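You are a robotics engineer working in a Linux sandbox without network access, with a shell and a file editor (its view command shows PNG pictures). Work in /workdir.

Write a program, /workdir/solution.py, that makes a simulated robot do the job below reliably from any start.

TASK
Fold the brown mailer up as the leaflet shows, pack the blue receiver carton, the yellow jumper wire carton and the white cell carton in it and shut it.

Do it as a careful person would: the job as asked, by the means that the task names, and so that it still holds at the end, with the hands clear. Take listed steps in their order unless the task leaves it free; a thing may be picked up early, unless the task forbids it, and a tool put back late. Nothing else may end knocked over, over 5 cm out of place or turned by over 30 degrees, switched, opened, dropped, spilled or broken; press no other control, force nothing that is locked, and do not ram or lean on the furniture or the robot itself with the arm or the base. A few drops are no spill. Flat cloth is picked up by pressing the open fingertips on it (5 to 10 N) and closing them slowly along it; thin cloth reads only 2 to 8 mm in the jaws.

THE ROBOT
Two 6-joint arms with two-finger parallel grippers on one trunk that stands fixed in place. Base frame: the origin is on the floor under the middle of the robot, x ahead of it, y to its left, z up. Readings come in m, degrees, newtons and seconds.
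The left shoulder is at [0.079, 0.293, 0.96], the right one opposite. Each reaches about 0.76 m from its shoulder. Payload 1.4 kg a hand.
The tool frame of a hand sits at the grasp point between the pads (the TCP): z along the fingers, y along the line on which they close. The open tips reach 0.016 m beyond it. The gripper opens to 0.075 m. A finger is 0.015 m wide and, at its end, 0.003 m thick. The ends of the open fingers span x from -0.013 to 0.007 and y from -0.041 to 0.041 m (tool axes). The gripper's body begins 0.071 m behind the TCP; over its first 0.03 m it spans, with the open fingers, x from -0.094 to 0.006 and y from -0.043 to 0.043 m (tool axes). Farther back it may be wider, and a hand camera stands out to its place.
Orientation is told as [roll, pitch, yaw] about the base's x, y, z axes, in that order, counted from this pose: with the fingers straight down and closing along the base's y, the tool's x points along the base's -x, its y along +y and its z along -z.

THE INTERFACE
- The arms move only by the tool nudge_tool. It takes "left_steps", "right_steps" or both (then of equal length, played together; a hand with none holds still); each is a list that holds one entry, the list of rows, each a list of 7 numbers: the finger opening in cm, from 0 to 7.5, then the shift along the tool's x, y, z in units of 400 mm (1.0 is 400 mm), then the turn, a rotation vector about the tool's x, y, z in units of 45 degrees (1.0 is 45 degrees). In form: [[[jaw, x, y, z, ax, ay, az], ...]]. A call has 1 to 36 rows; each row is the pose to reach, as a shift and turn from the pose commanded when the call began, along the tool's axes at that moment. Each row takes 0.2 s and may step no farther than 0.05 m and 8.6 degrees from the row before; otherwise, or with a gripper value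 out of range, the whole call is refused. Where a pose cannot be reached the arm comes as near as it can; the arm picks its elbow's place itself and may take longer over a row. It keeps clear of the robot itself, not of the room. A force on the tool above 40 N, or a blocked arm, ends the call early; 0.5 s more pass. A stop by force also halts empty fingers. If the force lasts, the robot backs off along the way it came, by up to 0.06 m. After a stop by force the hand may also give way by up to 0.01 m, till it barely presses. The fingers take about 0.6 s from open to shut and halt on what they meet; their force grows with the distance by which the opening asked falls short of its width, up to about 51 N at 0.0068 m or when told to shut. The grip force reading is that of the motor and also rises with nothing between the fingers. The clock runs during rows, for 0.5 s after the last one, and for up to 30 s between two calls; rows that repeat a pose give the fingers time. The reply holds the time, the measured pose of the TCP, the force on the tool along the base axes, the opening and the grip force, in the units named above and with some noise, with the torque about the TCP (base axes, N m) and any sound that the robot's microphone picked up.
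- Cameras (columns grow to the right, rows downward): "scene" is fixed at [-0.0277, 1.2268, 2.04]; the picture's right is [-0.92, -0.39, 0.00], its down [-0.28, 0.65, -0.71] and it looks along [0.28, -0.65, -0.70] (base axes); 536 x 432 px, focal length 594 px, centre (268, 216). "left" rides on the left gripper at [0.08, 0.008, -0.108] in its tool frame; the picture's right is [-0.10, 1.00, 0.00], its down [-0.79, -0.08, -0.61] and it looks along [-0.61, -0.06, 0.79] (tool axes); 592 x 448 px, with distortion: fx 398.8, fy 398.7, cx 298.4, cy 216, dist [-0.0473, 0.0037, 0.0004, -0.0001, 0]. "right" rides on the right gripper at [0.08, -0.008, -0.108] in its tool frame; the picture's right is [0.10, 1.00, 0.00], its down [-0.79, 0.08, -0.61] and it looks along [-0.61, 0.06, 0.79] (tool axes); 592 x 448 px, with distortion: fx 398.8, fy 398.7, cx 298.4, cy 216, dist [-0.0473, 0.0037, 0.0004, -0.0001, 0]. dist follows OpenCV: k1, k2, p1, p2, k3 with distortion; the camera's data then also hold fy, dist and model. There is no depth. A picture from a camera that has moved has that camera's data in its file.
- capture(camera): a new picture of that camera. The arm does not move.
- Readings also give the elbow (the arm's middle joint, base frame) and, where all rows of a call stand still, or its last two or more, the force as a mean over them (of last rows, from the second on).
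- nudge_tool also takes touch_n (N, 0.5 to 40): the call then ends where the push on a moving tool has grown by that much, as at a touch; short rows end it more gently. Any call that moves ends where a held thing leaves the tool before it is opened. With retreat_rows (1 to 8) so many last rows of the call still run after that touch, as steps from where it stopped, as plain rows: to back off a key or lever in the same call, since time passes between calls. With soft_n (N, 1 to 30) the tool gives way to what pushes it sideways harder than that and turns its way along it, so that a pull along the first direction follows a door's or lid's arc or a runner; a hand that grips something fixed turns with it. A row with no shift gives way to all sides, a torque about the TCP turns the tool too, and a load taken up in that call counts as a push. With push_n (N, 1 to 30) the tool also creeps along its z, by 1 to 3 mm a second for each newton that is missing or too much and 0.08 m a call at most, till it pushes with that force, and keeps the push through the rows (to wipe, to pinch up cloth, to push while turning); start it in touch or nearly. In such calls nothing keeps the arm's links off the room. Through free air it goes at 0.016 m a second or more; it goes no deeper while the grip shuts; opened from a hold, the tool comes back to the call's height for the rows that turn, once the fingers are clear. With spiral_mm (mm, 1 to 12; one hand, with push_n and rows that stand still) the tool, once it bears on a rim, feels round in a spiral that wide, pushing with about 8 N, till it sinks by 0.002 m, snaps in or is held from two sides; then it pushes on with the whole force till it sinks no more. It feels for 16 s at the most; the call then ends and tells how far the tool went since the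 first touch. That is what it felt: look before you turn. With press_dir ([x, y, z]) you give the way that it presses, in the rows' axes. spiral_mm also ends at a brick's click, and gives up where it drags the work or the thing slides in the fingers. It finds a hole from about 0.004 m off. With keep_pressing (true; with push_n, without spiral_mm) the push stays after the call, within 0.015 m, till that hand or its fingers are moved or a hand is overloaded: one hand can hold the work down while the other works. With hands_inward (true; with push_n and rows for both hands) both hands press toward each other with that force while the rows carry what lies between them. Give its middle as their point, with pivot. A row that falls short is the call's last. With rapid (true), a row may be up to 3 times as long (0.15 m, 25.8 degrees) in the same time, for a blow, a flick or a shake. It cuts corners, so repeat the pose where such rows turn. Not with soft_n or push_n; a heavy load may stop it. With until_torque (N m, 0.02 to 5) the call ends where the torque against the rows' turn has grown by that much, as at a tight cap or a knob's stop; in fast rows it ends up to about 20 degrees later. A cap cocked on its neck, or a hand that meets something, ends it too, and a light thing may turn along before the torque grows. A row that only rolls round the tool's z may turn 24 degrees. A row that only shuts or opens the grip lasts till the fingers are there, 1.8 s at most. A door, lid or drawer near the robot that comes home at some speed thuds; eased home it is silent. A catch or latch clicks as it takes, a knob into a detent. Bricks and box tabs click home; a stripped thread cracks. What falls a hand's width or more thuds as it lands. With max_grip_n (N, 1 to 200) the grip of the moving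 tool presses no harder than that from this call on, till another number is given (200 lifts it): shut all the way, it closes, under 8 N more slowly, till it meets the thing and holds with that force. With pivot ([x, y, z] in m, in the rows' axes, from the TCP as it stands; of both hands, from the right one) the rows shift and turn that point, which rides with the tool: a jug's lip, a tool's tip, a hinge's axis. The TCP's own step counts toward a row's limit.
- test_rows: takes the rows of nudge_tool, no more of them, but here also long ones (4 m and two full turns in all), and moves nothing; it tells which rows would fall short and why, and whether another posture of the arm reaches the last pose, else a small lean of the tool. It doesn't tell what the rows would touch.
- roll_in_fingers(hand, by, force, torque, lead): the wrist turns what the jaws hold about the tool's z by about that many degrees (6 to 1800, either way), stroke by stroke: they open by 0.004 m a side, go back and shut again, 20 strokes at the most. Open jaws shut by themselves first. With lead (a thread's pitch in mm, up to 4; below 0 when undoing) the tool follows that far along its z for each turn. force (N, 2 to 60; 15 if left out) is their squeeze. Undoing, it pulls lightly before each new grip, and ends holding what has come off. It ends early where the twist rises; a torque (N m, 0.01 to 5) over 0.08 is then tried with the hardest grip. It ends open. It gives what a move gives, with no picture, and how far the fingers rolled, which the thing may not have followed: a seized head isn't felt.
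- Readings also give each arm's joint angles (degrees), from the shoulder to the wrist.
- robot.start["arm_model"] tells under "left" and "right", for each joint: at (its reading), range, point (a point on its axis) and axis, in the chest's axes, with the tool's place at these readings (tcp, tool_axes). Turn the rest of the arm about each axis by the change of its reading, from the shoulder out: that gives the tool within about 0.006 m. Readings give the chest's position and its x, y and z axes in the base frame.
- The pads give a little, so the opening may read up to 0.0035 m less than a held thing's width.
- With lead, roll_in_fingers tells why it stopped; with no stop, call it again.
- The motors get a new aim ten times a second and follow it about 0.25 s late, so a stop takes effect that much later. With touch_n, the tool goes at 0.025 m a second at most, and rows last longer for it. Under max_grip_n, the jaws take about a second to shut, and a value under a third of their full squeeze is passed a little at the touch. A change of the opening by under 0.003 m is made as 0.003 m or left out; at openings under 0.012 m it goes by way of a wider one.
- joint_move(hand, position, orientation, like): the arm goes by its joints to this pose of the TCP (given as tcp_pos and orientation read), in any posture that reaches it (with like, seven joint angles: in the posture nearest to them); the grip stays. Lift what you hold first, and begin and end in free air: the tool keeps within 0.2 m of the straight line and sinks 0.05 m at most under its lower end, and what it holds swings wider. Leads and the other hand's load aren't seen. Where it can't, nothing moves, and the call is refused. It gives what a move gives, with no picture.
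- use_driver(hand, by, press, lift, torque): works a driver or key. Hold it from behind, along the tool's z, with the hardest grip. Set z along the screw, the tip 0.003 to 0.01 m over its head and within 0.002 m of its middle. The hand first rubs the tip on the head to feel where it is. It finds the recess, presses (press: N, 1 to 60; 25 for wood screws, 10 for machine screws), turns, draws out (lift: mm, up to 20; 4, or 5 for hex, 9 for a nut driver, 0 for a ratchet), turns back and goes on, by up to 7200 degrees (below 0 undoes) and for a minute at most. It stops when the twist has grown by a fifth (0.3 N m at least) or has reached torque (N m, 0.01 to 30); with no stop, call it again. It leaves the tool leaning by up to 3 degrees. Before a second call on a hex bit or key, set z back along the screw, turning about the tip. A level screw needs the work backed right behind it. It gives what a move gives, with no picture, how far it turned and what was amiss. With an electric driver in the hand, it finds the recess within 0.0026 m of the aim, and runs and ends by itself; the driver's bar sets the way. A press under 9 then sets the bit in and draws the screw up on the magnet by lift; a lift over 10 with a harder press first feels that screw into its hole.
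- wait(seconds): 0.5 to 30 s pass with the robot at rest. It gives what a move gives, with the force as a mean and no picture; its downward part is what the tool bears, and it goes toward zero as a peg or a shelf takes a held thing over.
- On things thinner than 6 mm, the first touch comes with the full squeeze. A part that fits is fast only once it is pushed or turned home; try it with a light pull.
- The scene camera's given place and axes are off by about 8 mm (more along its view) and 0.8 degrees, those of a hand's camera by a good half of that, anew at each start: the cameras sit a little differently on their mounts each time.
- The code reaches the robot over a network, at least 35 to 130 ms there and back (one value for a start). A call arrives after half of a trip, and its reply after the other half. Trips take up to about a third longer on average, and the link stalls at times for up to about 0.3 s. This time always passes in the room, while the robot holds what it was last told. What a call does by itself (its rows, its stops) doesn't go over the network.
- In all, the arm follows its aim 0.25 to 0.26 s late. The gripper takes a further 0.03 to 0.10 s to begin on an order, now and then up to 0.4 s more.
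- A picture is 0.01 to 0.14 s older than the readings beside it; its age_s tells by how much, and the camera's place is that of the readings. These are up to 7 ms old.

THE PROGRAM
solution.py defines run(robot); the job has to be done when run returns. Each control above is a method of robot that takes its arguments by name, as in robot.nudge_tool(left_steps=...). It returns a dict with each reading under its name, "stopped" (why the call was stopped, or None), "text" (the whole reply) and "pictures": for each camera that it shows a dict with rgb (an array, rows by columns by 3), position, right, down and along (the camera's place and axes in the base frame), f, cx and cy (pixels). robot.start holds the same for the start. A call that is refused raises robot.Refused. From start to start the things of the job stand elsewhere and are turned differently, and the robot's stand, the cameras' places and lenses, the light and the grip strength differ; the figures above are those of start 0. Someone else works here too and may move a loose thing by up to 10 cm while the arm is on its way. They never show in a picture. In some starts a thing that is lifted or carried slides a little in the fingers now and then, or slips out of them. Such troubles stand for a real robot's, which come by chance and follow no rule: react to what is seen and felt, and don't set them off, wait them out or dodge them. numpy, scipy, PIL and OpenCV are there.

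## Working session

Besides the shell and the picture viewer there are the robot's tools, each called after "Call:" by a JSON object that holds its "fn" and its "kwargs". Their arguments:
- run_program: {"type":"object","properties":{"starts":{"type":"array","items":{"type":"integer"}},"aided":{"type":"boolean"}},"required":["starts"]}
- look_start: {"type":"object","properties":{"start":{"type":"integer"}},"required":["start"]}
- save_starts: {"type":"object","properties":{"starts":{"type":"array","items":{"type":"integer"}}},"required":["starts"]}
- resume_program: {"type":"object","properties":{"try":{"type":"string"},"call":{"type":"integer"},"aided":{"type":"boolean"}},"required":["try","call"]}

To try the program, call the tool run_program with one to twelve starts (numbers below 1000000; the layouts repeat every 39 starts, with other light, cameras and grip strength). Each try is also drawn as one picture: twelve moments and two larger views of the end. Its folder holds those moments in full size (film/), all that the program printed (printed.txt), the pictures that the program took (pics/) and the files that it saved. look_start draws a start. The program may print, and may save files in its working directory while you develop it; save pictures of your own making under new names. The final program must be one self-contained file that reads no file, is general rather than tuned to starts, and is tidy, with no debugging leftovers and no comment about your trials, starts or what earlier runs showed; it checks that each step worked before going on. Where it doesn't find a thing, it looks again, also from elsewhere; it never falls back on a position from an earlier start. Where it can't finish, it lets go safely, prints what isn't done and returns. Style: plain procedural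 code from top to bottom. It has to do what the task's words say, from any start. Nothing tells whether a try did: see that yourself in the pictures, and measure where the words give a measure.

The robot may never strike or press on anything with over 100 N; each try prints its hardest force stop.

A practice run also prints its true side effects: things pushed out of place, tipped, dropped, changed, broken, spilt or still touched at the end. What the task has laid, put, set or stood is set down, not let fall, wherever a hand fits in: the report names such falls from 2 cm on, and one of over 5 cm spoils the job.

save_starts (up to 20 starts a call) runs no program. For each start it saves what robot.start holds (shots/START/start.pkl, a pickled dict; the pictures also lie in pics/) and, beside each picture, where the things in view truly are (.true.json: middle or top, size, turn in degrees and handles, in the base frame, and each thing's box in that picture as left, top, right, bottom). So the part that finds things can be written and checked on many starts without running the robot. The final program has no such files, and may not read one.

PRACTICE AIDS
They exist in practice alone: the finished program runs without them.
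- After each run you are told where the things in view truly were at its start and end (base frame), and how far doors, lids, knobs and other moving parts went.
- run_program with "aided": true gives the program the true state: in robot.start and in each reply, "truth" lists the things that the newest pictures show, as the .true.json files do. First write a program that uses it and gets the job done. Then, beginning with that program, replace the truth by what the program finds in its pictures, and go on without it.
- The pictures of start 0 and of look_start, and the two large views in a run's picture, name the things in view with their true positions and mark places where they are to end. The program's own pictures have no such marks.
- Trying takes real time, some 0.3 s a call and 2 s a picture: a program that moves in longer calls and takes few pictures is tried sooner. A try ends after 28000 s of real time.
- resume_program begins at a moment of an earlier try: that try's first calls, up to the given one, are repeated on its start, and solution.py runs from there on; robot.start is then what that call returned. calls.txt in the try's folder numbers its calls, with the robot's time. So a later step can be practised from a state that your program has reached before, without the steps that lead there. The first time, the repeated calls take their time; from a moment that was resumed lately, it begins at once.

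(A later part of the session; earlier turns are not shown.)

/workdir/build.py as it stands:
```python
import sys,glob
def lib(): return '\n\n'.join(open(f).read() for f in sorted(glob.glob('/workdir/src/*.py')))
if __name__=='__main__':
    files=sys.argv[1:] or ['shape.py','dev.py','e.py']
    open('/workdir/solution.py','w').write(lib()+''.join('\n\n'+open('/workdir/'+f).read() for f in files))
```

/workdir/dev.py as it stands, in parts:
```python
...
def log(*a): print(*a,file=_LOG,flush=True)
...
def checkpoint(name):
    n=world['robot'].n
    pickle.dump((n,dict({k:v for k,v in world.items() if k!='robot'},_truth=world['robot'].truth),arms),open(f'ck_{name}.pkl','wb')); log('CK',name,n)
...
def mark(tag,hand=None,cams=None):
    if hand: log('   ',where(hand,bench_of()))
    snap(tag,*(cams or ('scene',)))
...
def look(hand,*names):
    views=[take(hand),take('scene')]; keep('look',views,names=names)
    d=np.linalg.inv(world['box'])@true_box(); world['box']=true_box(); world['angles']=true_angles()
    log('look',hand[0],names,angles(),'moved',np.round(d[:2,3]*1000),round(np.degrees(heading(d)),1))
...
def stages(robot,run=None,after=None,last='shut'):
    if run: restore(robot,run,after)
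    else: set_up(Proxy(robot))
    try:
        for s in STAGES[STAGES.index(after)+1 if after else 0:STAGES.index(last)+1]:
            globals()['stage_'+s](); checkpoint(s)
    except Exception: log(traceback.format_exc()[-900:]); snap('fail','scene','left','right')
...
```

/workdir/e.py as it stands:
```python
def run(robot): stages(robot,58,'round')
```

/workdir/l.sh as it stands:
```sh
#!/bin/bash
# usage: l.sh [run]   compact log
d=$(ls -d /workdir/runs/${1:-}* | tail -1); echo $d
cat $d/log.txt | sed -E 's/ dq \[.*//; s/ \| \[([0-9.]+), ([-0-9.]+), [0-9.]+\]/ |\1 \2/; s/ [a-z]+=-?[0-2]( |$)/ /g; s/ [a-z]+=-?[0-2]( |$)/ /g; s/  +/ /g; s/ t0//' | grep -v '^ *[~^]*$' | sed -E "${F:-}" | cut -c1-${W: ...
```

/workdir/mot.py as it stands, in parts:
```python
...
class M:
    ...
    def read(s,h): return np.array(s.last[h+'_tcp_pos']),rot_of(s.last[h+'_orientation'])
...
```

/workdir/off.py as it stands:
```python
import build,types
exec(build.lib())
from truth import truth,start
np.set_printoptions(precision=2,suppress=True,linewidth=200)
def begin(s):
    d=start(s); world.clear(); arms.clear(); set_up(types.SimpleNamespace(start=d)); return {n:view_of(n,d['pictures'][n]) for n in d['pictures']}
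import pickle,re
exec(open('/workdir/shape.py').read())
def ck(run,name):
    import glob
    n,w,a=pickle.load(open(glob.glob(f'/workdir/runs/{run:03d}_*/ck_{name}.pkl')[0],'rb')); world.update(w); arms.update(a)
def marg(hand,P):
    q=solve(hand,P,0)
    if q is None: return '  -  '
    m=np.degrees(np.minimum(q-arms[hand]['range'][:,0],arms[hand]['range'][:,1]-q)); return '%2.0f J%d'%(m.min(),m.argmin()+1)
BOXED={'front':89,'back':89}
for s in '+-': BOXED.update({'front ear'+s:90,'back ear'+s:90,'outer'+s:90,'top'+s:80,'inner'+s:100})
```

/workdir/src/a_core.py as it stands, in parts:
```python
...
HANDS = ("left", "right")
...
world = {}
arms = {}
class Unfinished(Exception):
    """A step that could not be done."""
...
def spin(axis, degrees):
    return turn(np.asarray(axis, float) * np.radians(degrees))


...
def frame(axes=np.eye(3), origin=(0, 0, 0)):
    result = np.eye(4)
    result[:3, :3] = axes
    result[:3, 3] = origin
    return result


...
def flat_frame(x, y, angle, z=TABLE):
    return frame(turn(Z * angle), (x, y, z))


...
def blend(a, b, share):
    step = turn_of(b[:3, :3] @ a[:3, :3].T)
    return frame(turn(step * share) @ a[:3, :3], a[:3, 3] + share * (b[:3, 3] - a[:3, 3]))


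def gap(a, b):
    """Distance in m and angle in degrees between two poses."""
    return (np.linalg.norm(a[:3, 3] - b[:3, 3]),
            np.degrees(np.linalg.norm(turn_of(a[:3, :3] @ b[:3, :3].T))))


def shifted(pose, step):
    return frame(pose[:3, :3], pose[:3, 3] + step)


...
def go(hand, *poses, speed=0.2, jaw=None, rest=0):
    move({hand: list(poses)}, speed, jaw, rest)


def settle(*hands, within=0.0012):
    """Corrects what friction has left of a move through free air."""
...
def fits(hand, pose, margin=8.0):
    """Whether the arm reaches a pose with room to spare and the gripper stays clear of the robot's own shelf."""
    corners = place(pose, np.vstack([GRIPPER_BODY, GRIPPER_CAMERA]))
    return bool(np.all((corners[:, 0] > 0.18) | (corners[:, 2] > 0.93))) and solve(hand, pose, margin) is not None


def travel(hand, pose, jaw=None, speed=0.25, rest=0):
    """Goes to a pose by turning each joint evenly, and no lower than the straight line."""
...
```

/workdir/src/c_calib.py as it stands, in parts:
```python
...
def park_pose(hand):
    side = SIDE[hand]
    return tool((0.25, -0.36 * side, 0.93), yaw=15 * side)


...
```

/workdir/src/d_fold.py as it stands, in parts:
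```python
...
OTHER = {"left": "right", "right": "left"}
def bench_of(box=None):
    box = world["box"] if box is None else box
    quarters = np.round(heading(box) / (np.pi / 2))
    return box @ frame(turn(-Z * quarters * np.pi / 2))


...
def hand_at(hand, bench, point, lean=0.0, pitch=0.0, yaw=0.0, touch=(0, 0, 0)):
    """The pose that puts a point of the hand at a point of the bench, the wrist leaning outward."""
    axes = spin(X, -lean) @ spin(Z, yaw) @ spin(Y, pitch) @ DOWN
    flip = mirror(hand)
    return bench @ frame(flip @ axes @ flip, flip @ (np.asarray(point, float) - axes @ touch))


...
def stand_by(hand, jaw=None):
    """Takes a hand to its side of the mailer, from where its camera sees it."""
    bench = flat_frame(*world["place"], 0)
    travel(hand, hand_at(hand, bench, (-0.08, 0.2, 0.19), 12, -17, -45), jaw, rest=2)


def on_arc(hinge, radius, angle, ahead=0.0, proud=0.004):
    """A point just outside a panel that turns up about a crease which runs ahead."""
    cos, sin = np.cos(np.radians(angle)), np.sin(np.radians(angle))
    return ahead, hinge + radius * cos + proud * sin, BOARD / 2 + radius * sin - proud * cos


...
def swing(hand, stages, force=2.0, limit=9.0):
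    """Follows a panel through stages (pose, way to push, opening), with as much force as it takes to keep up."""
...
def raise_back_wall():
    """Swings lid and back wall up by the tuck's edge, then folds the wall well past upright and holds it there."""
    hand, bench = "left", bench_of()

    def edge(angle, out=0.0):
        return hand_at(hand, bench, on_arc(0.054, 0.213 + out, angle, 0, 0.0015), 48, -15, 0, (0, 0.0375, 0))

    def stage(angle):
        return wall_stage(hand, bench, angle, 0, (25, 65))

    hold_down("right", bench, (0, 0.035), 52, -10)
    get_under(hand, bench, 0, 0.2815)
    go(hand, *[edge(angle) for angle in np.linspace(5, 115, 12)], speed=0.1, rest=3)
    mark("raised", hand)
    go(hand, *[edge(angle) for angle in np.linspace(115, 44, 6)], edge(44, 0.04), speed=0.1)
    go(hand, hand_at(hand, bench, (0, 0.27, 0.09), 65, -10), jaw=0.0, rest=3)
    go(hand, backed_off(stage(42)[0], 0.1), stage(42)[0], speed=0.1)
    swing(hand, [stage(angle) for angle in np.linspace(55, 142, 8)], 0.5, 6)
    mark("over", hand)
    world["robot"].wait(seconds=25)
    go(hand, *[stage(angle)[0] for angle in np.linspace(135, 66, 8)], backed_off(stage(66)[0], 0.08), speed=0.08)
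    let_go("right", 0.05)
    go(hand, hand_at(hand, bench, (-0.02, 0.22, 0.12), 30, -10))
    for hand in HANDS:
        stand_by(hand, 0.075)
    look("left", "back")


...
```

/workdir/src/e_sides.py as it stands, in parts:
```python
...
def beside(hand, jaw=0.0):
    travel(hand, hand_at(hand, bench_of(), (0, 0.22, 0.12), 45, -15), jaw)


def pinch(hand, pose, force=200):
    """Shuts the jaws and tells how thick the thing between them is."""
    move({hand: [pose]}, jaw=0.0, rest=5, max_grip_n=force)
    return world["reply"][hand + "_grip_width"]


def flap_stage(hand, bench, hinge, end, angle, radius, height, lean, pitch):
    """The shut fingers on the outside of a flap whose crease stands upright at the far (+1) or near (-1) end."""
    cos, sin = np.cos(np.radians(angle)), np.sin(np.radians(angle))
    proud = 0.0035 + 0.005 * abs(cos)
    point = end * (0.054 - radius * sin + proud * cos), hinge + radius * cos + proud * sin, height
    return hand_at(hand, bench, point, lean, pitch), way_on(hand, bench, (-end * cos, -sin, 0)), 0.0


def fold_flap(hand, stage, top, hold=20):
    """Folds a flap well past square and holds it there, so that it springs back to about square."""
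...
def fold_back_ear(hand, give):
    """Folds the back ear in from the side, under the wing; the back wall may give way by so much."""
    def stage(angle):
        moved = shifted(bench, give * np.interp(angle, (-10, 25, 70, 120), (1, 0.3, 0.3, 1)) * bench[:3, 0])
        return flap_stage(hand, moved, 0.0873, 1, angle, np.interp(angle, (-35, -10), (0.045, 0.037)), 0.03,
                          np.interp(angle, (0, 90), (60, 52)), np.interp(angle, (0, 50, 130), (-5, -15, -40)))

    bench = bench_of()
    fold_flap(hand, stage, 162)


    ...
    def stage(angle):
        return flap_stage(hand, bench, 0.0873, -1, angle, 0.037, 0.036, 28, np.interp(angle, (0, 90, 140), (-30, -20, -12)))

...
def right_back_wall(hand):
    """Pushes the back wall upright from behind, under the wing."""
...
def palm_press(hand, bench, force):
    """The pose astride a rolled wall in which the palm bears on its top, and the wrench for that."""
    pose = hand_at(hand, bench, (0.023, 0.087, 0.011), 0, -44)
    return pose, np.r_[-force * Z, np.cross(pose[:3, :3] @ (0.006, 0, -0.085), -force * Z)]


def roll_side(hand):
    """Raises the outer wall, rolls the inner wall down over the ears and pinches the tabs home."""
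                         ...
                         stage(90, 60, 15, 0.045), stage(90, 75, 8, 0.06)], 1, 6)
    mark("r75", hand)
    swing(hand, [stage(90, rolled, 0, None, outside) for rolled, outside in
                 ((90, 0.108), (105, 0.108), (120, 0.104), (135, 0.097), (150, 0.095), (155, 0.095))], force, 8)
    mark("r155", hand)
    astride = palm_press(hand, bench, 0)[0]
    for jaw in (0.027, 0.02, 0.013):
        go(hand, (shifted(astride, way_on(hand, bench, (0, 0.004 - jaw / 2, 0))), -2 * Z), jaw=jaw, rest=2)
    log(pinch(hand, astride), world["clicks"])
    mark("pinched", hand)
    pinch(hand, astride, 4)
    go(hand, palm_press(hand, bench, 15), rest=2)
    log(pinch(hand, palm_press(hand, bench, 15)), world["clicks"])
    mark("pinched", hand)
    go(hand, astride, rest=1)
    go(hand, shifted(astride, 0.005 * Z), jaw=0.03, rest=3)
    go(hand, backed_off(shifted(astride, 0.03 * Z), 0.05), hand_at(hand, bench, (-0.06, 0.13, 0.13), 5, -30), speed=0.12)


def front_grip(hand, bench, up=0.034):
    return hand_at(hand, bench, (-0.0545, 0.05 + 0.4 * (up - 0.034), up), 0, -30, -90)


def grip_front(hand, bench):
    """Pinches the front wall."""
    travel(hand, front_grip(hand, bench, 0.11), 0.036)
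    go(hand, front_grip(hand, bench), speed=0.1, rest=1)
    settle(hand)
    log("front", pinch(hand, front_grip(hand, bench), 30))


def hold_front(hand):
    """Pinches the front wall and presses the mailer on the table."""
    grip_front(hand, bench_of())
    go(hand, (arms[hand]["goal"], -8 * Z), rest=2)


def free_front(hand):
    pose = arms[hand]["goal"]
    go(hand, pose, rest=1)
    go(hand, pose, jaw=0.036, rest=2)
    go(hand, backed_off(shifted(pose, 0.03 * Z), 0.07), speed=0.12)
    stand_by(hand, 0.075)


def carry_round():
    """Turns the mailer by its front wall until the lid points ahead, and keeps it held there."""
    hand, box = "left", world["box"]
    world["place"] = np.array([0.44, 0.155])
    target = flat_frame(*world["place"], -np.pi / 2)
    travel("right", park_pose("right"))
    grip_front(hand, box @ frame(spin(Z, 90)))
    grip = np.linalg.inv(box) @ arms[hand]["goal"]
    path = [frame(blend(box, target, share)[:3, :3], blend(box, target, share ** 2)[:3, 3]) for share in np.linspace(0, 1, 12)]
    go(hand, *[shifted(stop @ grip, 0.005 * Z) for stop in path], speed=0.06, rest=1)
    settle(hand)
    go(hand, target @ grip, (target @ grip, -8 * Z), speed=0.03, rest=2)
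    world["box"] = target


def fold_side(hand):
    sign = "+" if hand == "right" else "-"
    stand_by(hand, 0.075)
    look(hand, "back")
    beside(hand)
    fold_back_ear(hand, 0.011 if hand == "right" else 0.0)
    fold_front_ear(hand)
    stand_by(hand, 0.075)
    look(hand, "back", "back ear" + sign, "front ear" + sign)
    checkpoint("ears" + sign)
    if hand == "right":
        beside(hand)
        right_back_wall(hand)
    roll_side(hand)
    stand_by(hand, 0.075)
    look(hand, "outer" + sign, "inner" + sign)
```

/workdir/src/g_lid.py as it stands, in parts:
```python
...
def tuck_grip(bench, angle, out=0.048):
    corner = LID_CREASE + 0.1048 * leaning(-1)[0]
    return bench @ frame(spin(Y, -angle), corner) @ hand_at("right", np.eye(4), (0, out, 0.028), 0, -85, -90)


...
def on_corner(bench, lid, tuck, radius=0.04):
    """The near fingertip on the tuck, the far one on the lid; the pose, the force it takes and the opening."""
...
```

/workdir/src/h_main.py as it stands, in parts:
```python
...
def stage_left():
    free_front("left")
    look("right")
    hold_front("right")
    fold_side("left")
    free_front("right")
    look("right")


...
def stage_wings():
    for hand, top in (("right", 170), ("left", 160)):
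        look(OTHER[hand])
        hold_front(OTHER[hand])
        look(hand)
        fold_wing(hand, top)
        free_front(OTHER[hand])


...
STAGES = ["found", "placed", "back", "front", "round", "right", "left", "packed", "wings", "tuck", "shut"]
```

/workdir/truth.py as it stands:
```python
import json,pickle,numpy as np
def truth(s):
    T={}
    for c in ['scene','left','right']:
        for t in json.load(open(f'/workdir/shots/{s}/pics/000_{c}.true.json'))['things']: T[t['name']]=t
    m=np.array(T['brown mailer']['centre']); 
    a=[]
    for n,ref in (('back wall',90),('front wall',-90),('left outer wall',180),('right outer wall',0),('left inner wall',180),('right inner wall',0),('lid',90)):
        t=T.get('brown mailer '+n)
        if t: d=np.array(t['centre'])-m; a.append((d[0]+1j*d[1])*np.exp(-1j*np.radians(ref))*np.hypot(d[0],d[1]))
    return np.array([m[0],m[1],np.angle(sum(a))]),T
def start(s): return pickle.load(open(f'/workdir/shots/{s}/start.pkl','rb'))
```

```bash
cd /workdir; grep -v '^ *f=' runs/046*/log.txt | tail -22 | sed -E 's/(lbe|lfe|rbe|rfe|low|liw|lwt)=[0-9]+ //g' | cut -c1-150; grep -v '^ *f=' runs/044*/log.txt | tail -22 | sed -E 's/(lbe|lfe|rbe|rfe)=[0-9]+ //g; s/ dq \[.*//' | cut -c1-120; grep -B1 -E '^(r155|pinched)' runs/059*/log.txt | grep dq; cat > o1.py <<'E'
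from off import *
ck(59,'right')
for x in (0.40,0.42,0.44,0.46):
  for y in (0.12,0.155):
    bench=flat_frame(x,y,0); r=''
    for h in HANDS:
        Ps=[flap_stage(h,bench,0.0873,1,-35,0.045,0.03,60,-5)[0], hand_at(h,bench,(0.085,0.072,0.034),66,3),flap_stage(h,bench,0.0793,1,-35,0.043,0.12,52,-13)[0],flap_stage(h,bench,0.0793,1,160,0.043,0.12,52,-50)[0],hand_at(h,bench,on_arc(0.0909,0.116,88,0,0.0015),48,-20,0,(0,0.02,0)),palm_press(h,bench,0)[0],front_grip(h,bench,0.11)]
        r+=' | '+' '.join(marg(h,P)+('' if fits(h,P,0) else '!') for P in Ps)
    print(x,y,r,'|',marg('right',tuck_grip(bench,0)),marg('right',tuck_grip(bench,95)),marg('left',on_corner(bench,0,45)[0]),marg('left',on_corner(bench,60,113)[0]))
E
python3 o1.py
```

```text
    r at [ 24.  -78.6  18.3] goal [ 23.  -77.5  11. ] dq [ 0.   4.1 -2.2  1.5 -0.8 -0.5] F [-2.8, -2.3, 5.6]
j bw=88 fw=88 llwg=15 riw=63 row=89 | [0.445, 0.126, 0.742] -90.0 t1
0.027 2.3
    r at [ 25.9 -79.7  20. ] goal [ 23. -81.  11.] dq [ 0.   1.2 -1.6  1.3 -0.9 -0.6] F [2.5, 4.4, 2.6]
j bw=88 fw=88 llwg=15 riw=80 row=90 | [0.445, 0.127, 0.742] -89.0 t1
0.0225 15.6
    r at [ 26.3 -83.6  20.5] goal [ 23.  -84.5  11. ] dq [-0.1  1.3 -1.7  1.5 -1.2 -0.6] F [3.7, 5.0, 1.9]
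j bw=88 fw=88 llwg=15 riw=104 row=90 | [0.445, 0.127, 0.742] -89.0 t1
0.0138 8.3
0.0084 0
    r at [ 27.  -86.1  20.5] goal [ 23. -87.  11.] dq [-0.1  0.3 -1.5 -0.2 -0.9 -0.4] F [2.7, 5.1, -1.1]
pinched bw=88 fw=88 llwg=15 riw=108 row=90 | [0.446, 0.127, 0.742] -89.0 t1
0.0093 0
    r at [ 27.  -86.1  20.5] goal [ 23. -87.  11.] dq [-0.1  0.3 -1.6 -0.1 -0.8 -0.2] F [2.0, 3.5, -1.1]
light bw=88 fw=88 llwg=15 riw=108 row=90 | [0.446, 0.127, 0.742] -89.0 t1
  ! 423  heard: click, click
    r at [ 24.5 -86.   14.9] goal [ 23. -87.  11.] dq [-0.2  5.   0.1  6.9 -2.2 -0.1] F [0.1, 2.0, 8.5]
palm bw=88 fw=88 llwg=15 riw=100 row=90 rwt=80 | [0.445, 0.127, 0.742] -89.0 t1
0.0084 2
    r at [ 24.3 -86.2  14.6] goal [ 23. -87.  11.] dq [-0.2  5.   0.1  6.8 -2.1 -0.1] F [0.6, 2.5, 10.7]
pinched bw=88 fw=88 llwg=15 riw=100 row=90 rwt=80 | [0.445, 0.127, 0.742] -89.0 t1
CK sides 427
loose bw=86 fw=89 liw=111 llwg=15 low=90 lwt=69 ld=1 rbe=-1 rfe=-1 | [0.442, 0.131, 0.741] -104.0 t0
0.009 6.8
    l at [25.2 81.1 23.8] goal [28.  87.5 25. ]
tilted bw=85 fw=88 liw=111 llwg=15 low=90 lwt=69 ld=1 rbe=-1 rfe=-1 tf=1 | [0.457, 0.12, 0.741] -108.0 t0
    l at [26.5 80.6 18.4] goal [28.  87.5 16. ]
p3 bw=85 fw=88 liw=111 llwg=15 low=90 lwt=69 ld=1 rbe=-1 rfe=-1 tf=1 | [0.457, 0.12, 0.741] -108.0 t0
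    l at [26.5 80.4 15.8] goal [28.  87.5 11. ]
p6 fw=88 liw=109 llwg=15 low=90 lwt=71 ld=1 rfe=-1 tf=1 | [0.457, 0.12, 0.741] -108.0 t0
    l at [25.8 80.  14. ] goal [28.  87.5 11. ]
p10 fw=88 liw=107 llwg=15 low=90 lwt=73 ld=1 rfe=-1 tf=1 | [0.457, 0.12, 0.741] -108.0 t0
    l at [22.1 79.9  9.9] goal [28.  87.5 11. ]
p15 fw=88 liw=102 llwg=15 low=90 lwt=79 ld=1 rfe=-1 tf=1 | [0.457, 0.12, 0.741] -108.0 t0
    l at [17.6 79.5  4.2] goal [28.  87.5 11. ]
p20 fw=88 liw=101 llwg=15 low=90 lwt=79 ld=1 rfe=-1 tf=1 | [0.457, 0.12, 0.741] -107.0 t0
pressed fw=88 liw=101 llwg=15 low=90 lwt=80 ld=1 rfe=-1 tf=1 | [0.457, 0.12, 0.741] -107.0 t0
  ! 318  heard: click, click
0.0084
    l at [17.5 79.7  4.2] goal [28.  87.5 11. ]
pinch fw=88 llwg=15 low=90 lwt=80 ld=1 rfe=-1 tf=1 | [0.457, 0.12, 0.741] -107.0 t0
    l at [22.3 78.9 16.7] goal [28.  87.5 20. ]
open bw=88 fw=88 liw=99 llwg=15 low=90 lwt=80 rfe=-1 tf=1 | [0.457, 0.121, 0.742] -107.0 t0
CK side 323
    r at [ 27.2 -75.2  21.5] goal [ 22.9 -77.6  19.4] dq [-0.1  1.8  1.5  0.2 -1.3 -0.8] F [1.1, 1.6, 2.9]
    r at [ 30.8 -83.7  18.7] goal [ 23. -87.  11.] dq [ 0.  -1.6  1.7 -2.7 -1.1 -0.4] F [4.3, 5.7, -1.3]
    r at [ 27.6 -83.4  15.6] goal [ 23. -87.  11.] dq [-0.2  3.9  3.1  4.  -2.4 -0.4] F [5.1, 6.9, 12.4]
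0.4 0.12  | 29 J5 14 J4 35 J5 21 J3 41 J5 30 J3 39 J6 | 35 J5 27 J5 48 J5 44 J4 56 J3 55 J5 56 J4 | 25 J5  2 J4 31 J4 30 J3
0.4 0.155  | 20 J4  1 J4 35 J5 21 J3 39 J5 28 J3 31 J6 | 37 J5 30 J5 51 J5 47 J4 61 J3 54 J5 55 J4 | 28 J5  5 J4 30 J4 26 J3
0.42 0.12  | 27 J4  5 J4 35 J5 26 J3 41 J5 35 J3 38 J6 | 35 J5 27 J5 48 J5 45 J4 61 J3 56 J5 54 J4 | 23 J5  5 J4 28 J4 34 J3
0.42 0.155  | 14 J4   -  ! 34 J4 26 J3 39 J5 32 J3 31 J6 | 37 J5 29 J5 50 J5 49 J4 65 J6 55 J5 52 J4 | 27 J5  8 J4 28 J4 30 J3
0.44 0.12  | 21 J4   -  ! 35 J5 31 J3 41 J5 40 J3 37 J6 | 34 J5 27 J5 47 J5 47 J4 62 J5 57 J5 51 J4 | 22 J5  8 J4 26 J4 38 J3
0.44 0.155  |  5 J4   -  ! 31 J4 31 J3 39 J5 37 J3 30 J6 | 36 J5 29 J5 50 J5 51 J4 64 J5 56 J5 49 J4 | 26 J5 11 J4 25 J4 34 J3
0.46 0.12  |  7 J4   -  ! 35 J5 36 J3 41 J5 44 J3 37 J6 | 34 J5 24 J3 47 J5 49 J4 61 J5 58 J5 48 J4 | 22 J5 11 J4 22 J4 42 J3
0.46 0.155  |   -  !   -  ! 27 J4 36 J3 39 J5 42 J3 30 J6 | 36 J5   -  ! 49 J5 52 J4 63 J5 57 J5 46 J4 | 25 J5 14 J4 22 J4 39 J3
```

```bash
cd /workdir; python3 - <<'E'
s=open('src/e_sides.py').read()
a=s.index('    log(pinch(hand, astride), world["clicks"])'); b=s.index('    go(hand, astride, rest=1)')
s=s[:a]+'''    checkpoint("astride")
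    mark("j13", hand); log(world["reply"][hand + "_grip_width"], world["reply"][hand + "_grip_force"])
    clicks = world["clicks"]
    for force in (15, 20, 25):
        go(hand, palm_press(hand, bench, force), rest=2)
        mark("palm", hand); log(world["reply"][hand + "_grip_width"], world["reply"][hand + "_grip_force"])
        log(pinch(hand, palm_press(hand, bench, force), 20), world["clicks"])
        mark("pinched", hand)
        if world["clicks"] > clicks:
            break
        log(pinch(hand, palm_press(hand, bench, force)), world["clicks"])
        mark("hard", hand, ("scene", "left", "right"))
        if world["clicks"] > clicks:
            break
        go(hand, astride, rest=1)
        go(hand, astride, jaw=0.013, rest=3)
    else:
        raise Unfinished("no click")
'''+s[b:]
s=s.replace('''    log("front", pinch(hand, front_grip(hand, bench), 30))


def hold_front(hand):
    """Pinches the front wall and presses the mailer on the table."""
    grip_front(hand, bench_of())
    go(hand, (arms[hand]["goal"], -8 * Z), rest=2)
''','''    log("front", pinch(hand, front_grip(hand, bench), 30))


def hold_front(hand, x, y):
    """Takes the mailer by its front wall to a place, with its lid ahead, and holds it down there."""
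    box, target = world["box"], flat_frame(x, y, -np.pi / 2)
    grip_front(hand, box @ frame(spin(Z, 90)))
    grip = np.linalg.inv(box) @ arms[hand]["goal"]
    shares = np.linspace(0, 1, 3 + int(gap(box, target)[1] / 10))
    path = [frame(blend(box, target, share)[:3, :3], blend(box, target, share ** 2)[:3, 3]) for share in shares]
    go(hand, *[shifted(stop @ grip, 0.004 * Z) for stop in path], speed=0.06, rest=1)
    settle(hand)
    go(hand, target @ grip, (target @ grip, -8 * Z), speed=0.03, rest=2)
    world.update(box=target, place=np.array([x, y]))
''')
a=s.index('def carry_round'); b=s.index('def fold_side')
s=s[:a]+s[b:]
open('src/e_sides.py','w').write(s)
s=open('src/h_main.py').read()
s=s.replace("    carry_round()\n",'''    travel("right", park_pose("right"))
    hold_front("left", 0.43, 0.155)
''').replace('    hold_front("right")\n','    hold_front("right", 0.41, 0.13)\n').replace("hold_front(OTHER[hand])","hold_front(OTHER[hand], 0.44, 0.15)")
open('src/h_main.py','w').write(s)
open('e.py','w').write("""def run(robot):
    def rest():
        beside('right'); right_back_wall('right'); roll_side('right'); stand_by('right',0.075); look('right','outer+')
    globals()['stage_right']=rest; STAGES[4]='ears+'; stages(robot,59,'ears+')
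""")
E
python3 build.py
```

```text
(no output)
```

Call:
{"fn": "resume_program", "kwargs": {"try": "059_start2", "call": 220, "aided": true}}

```text
start 2: the program ran to its end; ended at 556 s after 77 calls; force stops 0; side effects: spares box front is still touched; spares box right side is still touched; spares box right inner is still touched; picture: runs/060_start2/film.png
truly, at the start (base frame, m): brown mailer middle [0.432, 0.118, 0.741], turned -93.0 degrees; blue receiver carton middle [0.301, -0.089, 0.748], turned 82.0 degrees; brown mailer inside top [0.436, 0.118, 0.743], turned -93.0 degrees; yellow jumper wire carton middle [0.376, -0.183, 0.748], turned 23.0 degrees; white cell carton middle [0.542, -0.108, 0.749], turned 130.0 degrees; brown mailer front wall middle [0.347, 0.122, 0.741], turned to 0.0 degrees (shut 90.0, open 0.0); brown mailer right inner wall middle [0.423, -0.073, 0.741], turned to 0.0 degrees (shut 90.0, open 0.0); brown mailer left front ear middle [0.354, 0.233, 0.741], turned to -0.0 degrees (shut 90.0, open 0.0); brown mailer right front ear middle [0.343, 0.011, 0.741], turned to -0.0 degrees (shut 90.0, open 0.0); brown mailer right wall top middle [0.424, -0.039, 0.741], turned to 0.0 degrees (shut 90.0, open 0.0); brown mailer left outer wall middle [0.438, 0.24, 0.741], turned to -0.0 degrees (shut 90.0, open 0.0); brown mailer right outer wall middle [0.426, -0.004, 0.741], turned to -0.0 degrees (shut 90.0, open 0.0); brown mailer left wall top middle [0.44, 0.275, 0.741], turned to 0.0 degrees (shut 90.0, open 0.0); brown mailer back wall middle [0.518, 0.114, 0.741], turned to -0.0 degrees (shut 90.0, open 0.0); brown mailer left inner wall middle [0.442, 0.309, 0.741], turned to 0.0 degrees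 (shut 90.0, open 0.0); brown mailer right back ear middle [0.511, 0.003, 0.741], turned to 0.0 degrees (shut 90.0, open 0.0)
truly, at the end (base frame, m): brown mailer middle [0.449, 0.154, 0.742], turned -90.0 degrees; blue receiver carton middle [0.31, -0.14, 0.748], turned 78.0 degrees; brown mailer inside top [0.453, 0.154, 0.743], turned -90.0 degrees; yellow jumper wire carton middle [0.376, -0.183, 0.748], turned 23.0 degrees; brown mailer right back ear middle [0.484, 0.066, 0.775], turned to 89.5 degrees (shut 90.0, open 0.0); brown mailer right outer wall middle [0.449, 0.063, 0.773], turned to 89.7 degrees (shut 90.0, open 0.0); brown mailer right inner wall middle [0.449, 0.071, 0.776], turned to 107.2 degrees (shut 90.0, open 0.0); brown mailer right wall top middle [0.449, 0.066, 0.806], turned to 68.6 degrees (shut 90.0, open 0.0); brown mailer right front ear middle [0.419, 0.066, 0.771], turned to 89.5 degrees (shut 90.0, open 0.0); brown mailer left front ear middle [0.395, 0.265, 0.772], turned to -0.9 degrees (shut 90.0, open 0.0); brown mailer front wall middle [0.396, 0.154, 0.773], turned to 91.3 degrees (shut 90.0, open 0.0); brown mailer left outer wall middle [0.449, 0.276, 0.742], turned to 0.4 degrees (shut 90.0, open 0.0); brown mailer back wall middle [0.507, 0.154, 0.773], turned to 81.8 degrees (shut 90.0, open 0.0); brown mailer right lid wing middle [0.52, 0.051, 0.856], turned to -1.3 degrees (shut 90.0, open 0.0); brown mailer left wall top middle [0.449, 0.311, 0.742], turned to -0.1 degrees (shut 90.0, open 0.0); brown mailer left back ear middle [0.507, 0.265, 0.771], turned to -0.8 degrees (shut 90.0, open 0.0)
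truly, parts that move: brown mailer front wall turns from 90 (shut) to 0 (open) degrees: 0 at the start, 0 to 91.6 on the way, 91.3 at the end; brown mailer right inner wall turns from 90 (shut) to 0 (open) degrees: 0 at the start, 0 to 110.5 on the way, 107.2 at the end; brown mailer left front ear turns from 90 (shut) to 0 (open) degrees: -0 at the start, -1.1 to -0 on the way, -0.9 at the end; brown mailer right front ear turns from 90 (shut) to 0 (open) degrees: -0 at the start, -1.1 to 149.3 on the way, 89.5 at the end; brown mailer right wall top turns from 90 (shut) to 0 (open) degrees: 0 at the start, -0.1 to 78.6 on the way, 68.6 at the end; brown mailer left outer wall turns from 90 (shut) to 0 (open) degrees: -0 at the start, -0 to 0.7 on the way, 0.4 at the end; brown mailer right outer wall turns from 90 (shut) to 0 (open) degrees: -0 at the start, -0 to 90.4 on the way, 89.7 at the end; brown mailer left wall top turns from 90 (shut) to 0 (open) degrees: 0 at the start, -0.1 to 0 on the way, -0.1 at the end
```

```bash
cd /workdir; ./l.sh
```

```text
/workdir/runs/060_start2
 r at [ 62.2 -72. 30.4] goal [ 61.5 -71.7 33.9]
upright bw=88 fw=91 rbe=92 rfe=89 |0.448 0.152 -90.0
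 r at [ 14.6 -205. 114.1] goal [ 0. -206.2 104.6]
let bw=80 fw=91 rbe=92 rfe=89 row=39 |0.448 0.152 -90.0
 r at [ 26. -71.8 81.4] goal [ 22.9 -75.6 78. ]
r75 bw=80 fw=91 rbe=92 rfe=90 riw=13 row=90 rwt=62 |0.448 0.152 -90.0
 r at [ 27.2 -75.5 21.2] goal [ 22.9 -77.6 19.4]
r155 bw=81 fw=91 rbe=89 rfe=89 riw=80 row=89 rwt=75 |0.448 0.152 -90.0
 ! 261 stopped in row 3 (right hand): the held thing left the tool; the commanded pose is now the measured one stopped in row 3 (right hand): the held thing left the tool
CK astride 263
 r at [ 29.3 -82.3 17.9] goal [ 23. -84.5 11. ]
j13 bw=82 fw=91 rbe=90 rfe=90 riw=109 row=90 rwt=67 |0.448 0.154 -90.0
0.0129 1.4
 r at [ 27.5 -81.8 14.9] goal [ 23. -87. 11.]
palm bw=82 fw=91 rbe=90 rfe=90 riw=107 row=90 rwt=70 |0.448 0.154 -89.0
0.0126 0.1
0.0087 0
 r at [ 27.7 -83.3 14.7] goal [ 23. -87. 11.]
pinched bw=82 fw=91 rbe=90 rfe=90 riw=110 row=90 rwt=70 |0.448 0.154 -89.0
0.0087 0
 r at [ 27.6 -83.4 14.7] goal [ 23. -87. 11.]
hard bw=82 fw=91 rbe=90 rfe=90 riw=110 row=90 rwt=70 |0.448 0.154 -90.0
 r at [ 26.5 -82.3 13.6] goal [ 23. -87. 11.]
palm bw=82 fw=91 rbe=90 rfe=90 riw=107 row=90 rwt=70 |0.448 0.154 -90.0
0.0126 0.4
0.009 0
 r at [ 26.4 -83.5 13.6] goal [ 23. -87. 11.]
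pinched bw=82 fw=91 rbe=90 rfe=90 riw=110 row=90 rwt=70 |0.449 0.154 -90.0
0.009 0
 r at [ 26.4 -83.5 13.6] goal [ 23. -87. 11.]
hard bw=82 fw=91 rbe=90 rfe=90 riw=110 row=90 rwt=70 |0.449 0.154 -90.0
 r at [ 24.7 -84.1 11.3] goal [ 23. -87. 11.]
palm bw=82 fw=91 rbe=90 rfe=90 riw=106 row=90 rwt=70 |0.449 0.154 -90.0
0.0129 0.0
0.009 0
 r at [ 24.4 -84.6 11.3] goal [ 23. -87. 11.]
pinched bw=82 fw=91 rbe=90 rfe=90 riw=110 row=90 rwt=70 |0.449 0.154 -90.0
0.009 0
 r at [ 24.4 -84.7 11.3] goal [ 23. -87. 11.]
hard bw=82 fw=91 rbe=90 rfe=90 riw=110 row=90 rwt=70 |0.449 0.154 -90.0
Traceback (most recent call last):
 File "solution.py", line 1683, in stages
 globals()['stage_'+s](); checkpoint(s)
 File "solution.py", line 1699, in rest
 beside('right'); right_back_wall('right'); roll_side('right'); stand_by('right',0.075); look('right','outer+')
 File "solution.py", line 1061, in roll_side
 raise Unfinished("no click")
<run_path>.Unfinished: no click
fail bw=82 fw=91 rbe=90 rfe=90 riw=107 row=90 rwt=69 |0.449 0.154 -90.0
```

```bash
cd /workdir; python3 - <<'E'
s=open('src/d_fold.py').read()
s=s.replace('''    swing(hand, [stage(angle) for angle in np.linspace(55, 142, 8)], 0.5, 6)
    mark("over", hand)
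    world["robot"].wait(seconds=25)
''','''    swing(hand, [stage(angle) for angle in (55, 70, 85, 100, 112, 124, 134, 142, 148, 152)], 1, 9)
    mark("over", hand)
    for _ in range(4):
        world["robot"].wait(seconds=30)
    mark("over", hand)
''')
open('src/d_fold.py','w').write(s)
s=open('src/e_sides.py').read()
s=s.replace("fold_flap(hand, stage, 162)","fold_flap(hand, stage, 174)")
s=s.replace('''        log(pinch(hand, palm_press(hand, bench, force)), world["clicks"])
        mark("hard", hand, ("scene", "left", "right"))
        if world["clicks"] > clicks:
            break
''','').replace("for force in (15, 20, 25):","for force in (15, 22):").replace('''        mark("palm", hand); log(world["reply"][hand + "_grip_width"], world["reply"][hand + "_grip_force"])
''','''        mark("palm")
''').replace('''mark("j13", hand); log(world["reply"][hand + "_grip_width"], world["reply"][hand + "_grip_force"])''','mark("j13")')
open('src/e_sides.py','w').write(s)
open('e.py','w').write("def run(robot): stages(robot,57,'placed')\n")
E
python3 build.py
```

```text
(no output)
```

Call:
{"fn": "resume_program", "kwargs": {"try": "057_start2", "call": 93, "aided": true}}

```text
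start 2: the program ran to its end; ended at 644 s after 196 calls; force stops 0; side effects: spares box front is still touched; picture: runs/061_start2/film.png
truly, at the start (base frame, m): brown mailer middle [0.432, 0.118, 0.741], turned -93.0 degrees; blue receiver carton middle [0.301, -0.089, 0.748], turned 82.0 degrees; brown mailer inside top [0.436, 0.118, 0.743], turned -93.0 degrees; yellow jumper wire carton middle [0.376, -0.183, 0.748], turned 23.0 degrees; white cell carton middle [0.542, -0.108, 0.749], turned 130.0 degrees; brown mailer front wall middle [0.347, 0.122, 0.741], turned to 0.0 degrees (shut 90.0, open 0.0); brown mailer right inner wall middle [0.423, -0.073, 0.741], turned to 0.0 degrees (shut 90.0, open 0.0); brown mailer left front ear middle [0.354, 0.233, 0.741], turned to -0.0 degrees (shut 90.0, open 0.0); brown mailer right front ear middle [0.343, 0.011, 0.741], turned to -0.0 degrees (shut 90.0, open 0.0); brown mailer right wall top middle [0.424, -0.039, 0.741], turned to 0.0 degrees (shut 90.0, open 0.0); brown mailer left outer wall middle [0.438, 0.24, 0.741], turned to -0.0 degrees (shut 90.0, open 0.0); brown mailer right outer wall middle [0.426, -0.004, 0.741], turned to -0.0 degrees (shut 90.0, open 0.0); brown mailer left wall top middle [0.44, 0.275, 0.741], turned to 0.0 degrees (shut 90.0, open 0.0); brown mailer back wall middle [0.518, 0.114, 0.741], turned to -0.0 degrees (shut 90.0, open 0.0); brown mailer left inner wall middle [0.442, 0.309, 0.741], turned to 0.0 degrees (shut 90.0, open 0.0); brown mailer right back ear middle [0.511, 0.003, 0.741], turned to 0.0 degrees (shut 90.0, open 0.0)
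truly, at the end (base frame, m): brown mailer middle [0.446, 0.159, 0.742], turned -89.0 degrees; blue receiver carton middle [0.31, -0.14, 0.748], turned 78.0 degrees; brown mailer inside top [0.45, 0.159, 0.743], turned -89.0 degrees; yellow jumper wire carton middle [0.376, -0.183, 0.748], turned 23.0 degrees; brown mailer right inner wall middle [0.447, 0.075, 0.774], turned to 89.0 degrees (shut 90.0, open 0.0); brown mailer right outer wall middle [0.448, 0.068, 0.773], turned to 89.6 degrees (shut 90.0, open 0.0); brown mailer right back ear middle [0.479, 0.072, 0.772], turned to 89.5 degrees (shut 90.0, open 0.0); brown mailer right wall top middle [0.447, 0.071, 0.805], turned to 90.3 degrees (shut 90.0, open 0.0); brown mailer right front ear middle [0.418, 0.071, 0.771], turned to 89.5 degrees (shut 90.0, open 0.0); brown mailer front wall middle [0.392, 0.158, 0.773], turned to 90.3 degrees (shut 90.0, open 0.0); brown mailer left front ear middle [0.39, 0.269, 0.772], turned to -0.9 degrees (shut 90.0, open 0.0); brown mailer back wall middle [0.501, 0.16, 0.773], turned to 88.1 degrees (shut 90.0, open 0.0); brown mailer left outer wall middle [0.444, 0.282, 0.742], turned to 0.1 degrees (shut 90.0, open 0.0); brown mailer right lid wing middle [0.506, 0.057, 0.857], turned to -0.9 degrees (shut 90.0, open 0.0); brown mailer left wall top middle [0.443, 0.316, 0.742], turned to -0.1 degrees (shut 90.0, open 0.0); brown mailer left back ear middle [0.504, 0.271, 0.772], turned to -10.9 degrees (shut 90.0, open 0.0)
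truly, parts that move: brown mailer front wall turns from 90 (shut) to 0 (open) degrees: 0 at the start, 0 to 138.4 on the way, 90.3 at the end; brown mailer right inner wall turns from 90 (shut) to 0 (open) degrees: 0 at the start, 0 to 98.5 on the way, 89 at the end; brown mailer left front ear turns from 90 (shut) to 0 (open) degrees: -0 at the start, -7.2 to 0.1 on the way, -0.9 at the end; brown mailer right front ear turns from 90 (shut) to 0 (open) degrees: -0 at the start, -7.2 to 151.1 on the way, 89.5 at the end; brown mailer right wall top turns from 90 (shut) to 0 (open) degrees: 0 at the start, -0.1 to 98.1 on the way, 90.3 at the end; brown mailer left outer wall turns from 90 (shut) to 0 (open) degrees: -0 at the start, -0 to 0.3 on the way, 0.1 at the end; brown mailer right outer wall turns from 90 (shut) to 0 (open) degrees: -0 at the start, -0 to 90.4 on the way, 89.6 at the end; brown mailer left wall top turns from 90 (shut) to 0 (open) degrees: 0 at the start, -0.1 to 0 on the way, -0.1 at the end
```

```bash
cd /workdir; F='/^ [lr] at/d' ./l.sh
```

```text
/workdir/runs/061_start2
look l () |0.433 0.122 -3.0 moved [ 0. -0.] 0.0
raised bw=107 ld=10 tf=4 |0.433 0.122 -3.0
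over bw=142 lbe=-13 rbe=-13 |0.433 0.122 -3.0
over bw=147 lbe=-28 rbe=-28 |0.433 0.121 -3.0
look l ('back',) bw=87 lbe=-13 rbe=-13 |0.433 0.121 -3.0 moved [ 1. -1.] 0.0
CK back 139
tipped bw=73 lbe=-11 rbe=-11 |0.433 0.127 -3.0 t20
held bw=72 fw=11 lbe=-11 rbe=-11 |0.434 0.124 -3.0
over bw=72 fw=136 lbe=-11 lfe=-3 rbe=-11 rfe=-3 |0.434 0.125 -2.0
look r ('front', 'back') bw=72 fw=82 lbe=-11 rbe=-11 |0.434 0.125 -2.0 moved [0. 4.] 0.5
CK front 172
front 0.0024
CK round 186
look r ('back',) bw=74 fw=91 lbe=-11 |0.441 0.154 -91.0 moved [-6. 4.] 0.3
flap bw=64 fw=91 rbe=166 |0.441 0.154 -91.0
flap bw=65 fw=91 lbe=-11 rbe=101 rfe=147 |0.442 0.154 -91.0
look r ('back', 'back ear+', 'front ear+') bw=65 fw=91 lbe=-11 rbe=101 rfe=90 |0.442 0.155 -91.0 moved [-1. 1.] 0.5
CK ears+ 228
upright bw=87 fw=91 lbe=-11 rbe=101 rfe=90 |0.443 0.157 -89.0
let bw=86 fw=90 lbe=-11 rbe=101 rfe=90 row=39 |0.444 0.157 -89.0
r75 bw=86 fw=90 rbe=101 rfe=90 riw=11 row=90 rwt=67 |0.444 0.157 -89.0
r155 bw=88 fw=91 rbe=91 rfe=90 riw=56 row=89 rwt=98 |0.444 0.157 -89.0
 ! 268 stopped in row 3 (right hand): the held thing left the tool; the commanded pose is now the measured one stopped in row 3 (right hand): the held thing left the tool
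 ! 271 stopped in row 3 (right hand): the held thing left the tool; the commanded pose is now the measured one heard: click, click / stopped in row 3 (right hand): the he
CK astride 273
j13 bw=88 fw=90 rbe=90 rfe=90 riw=98 row=90 rwt=81 |0.445 0.16 -88.0
palm bw=88 fw=90 rbe=90 rfe=90 riw=98 row=90 rwt=81 |0.445 0.16 -88.0
0.009 2
pinched bw=88 fw=90 rbe=90 rfe=90 riw=96 row=90 rwt=85 |0.446 0.159 -89.0
palm bw=88 fw=90 rbe=90 rfe=90 riw=90 row=90 rwt=89 |0.446 0.159 -89.0
0.0087 2
pinched bw=88 fw=90 rbe=90 rfe=90 riw=90 row=90 rwt=90 |0.446 0.159 -89.0
Traceback (most recent call last):
 File "solution.py", line 1681, in stages
 globals()['stage_'+s](); checkpoint(s)
 File "solution.py", line 1445, in stage_right
 fold_side("right")
 File "solution.py", line 1111, in fold_side
 roll_side(hand)
 File "solution.py", line 1059, in roll_side
 raise Unfinished("no click")
<run_path>.Unfinished: no click
fail bw=88 fw=90 lbe=-11 rbe=90 rfe=90 riw=89 row=90 rwt=90 |0.446 0.159 -89.0
```

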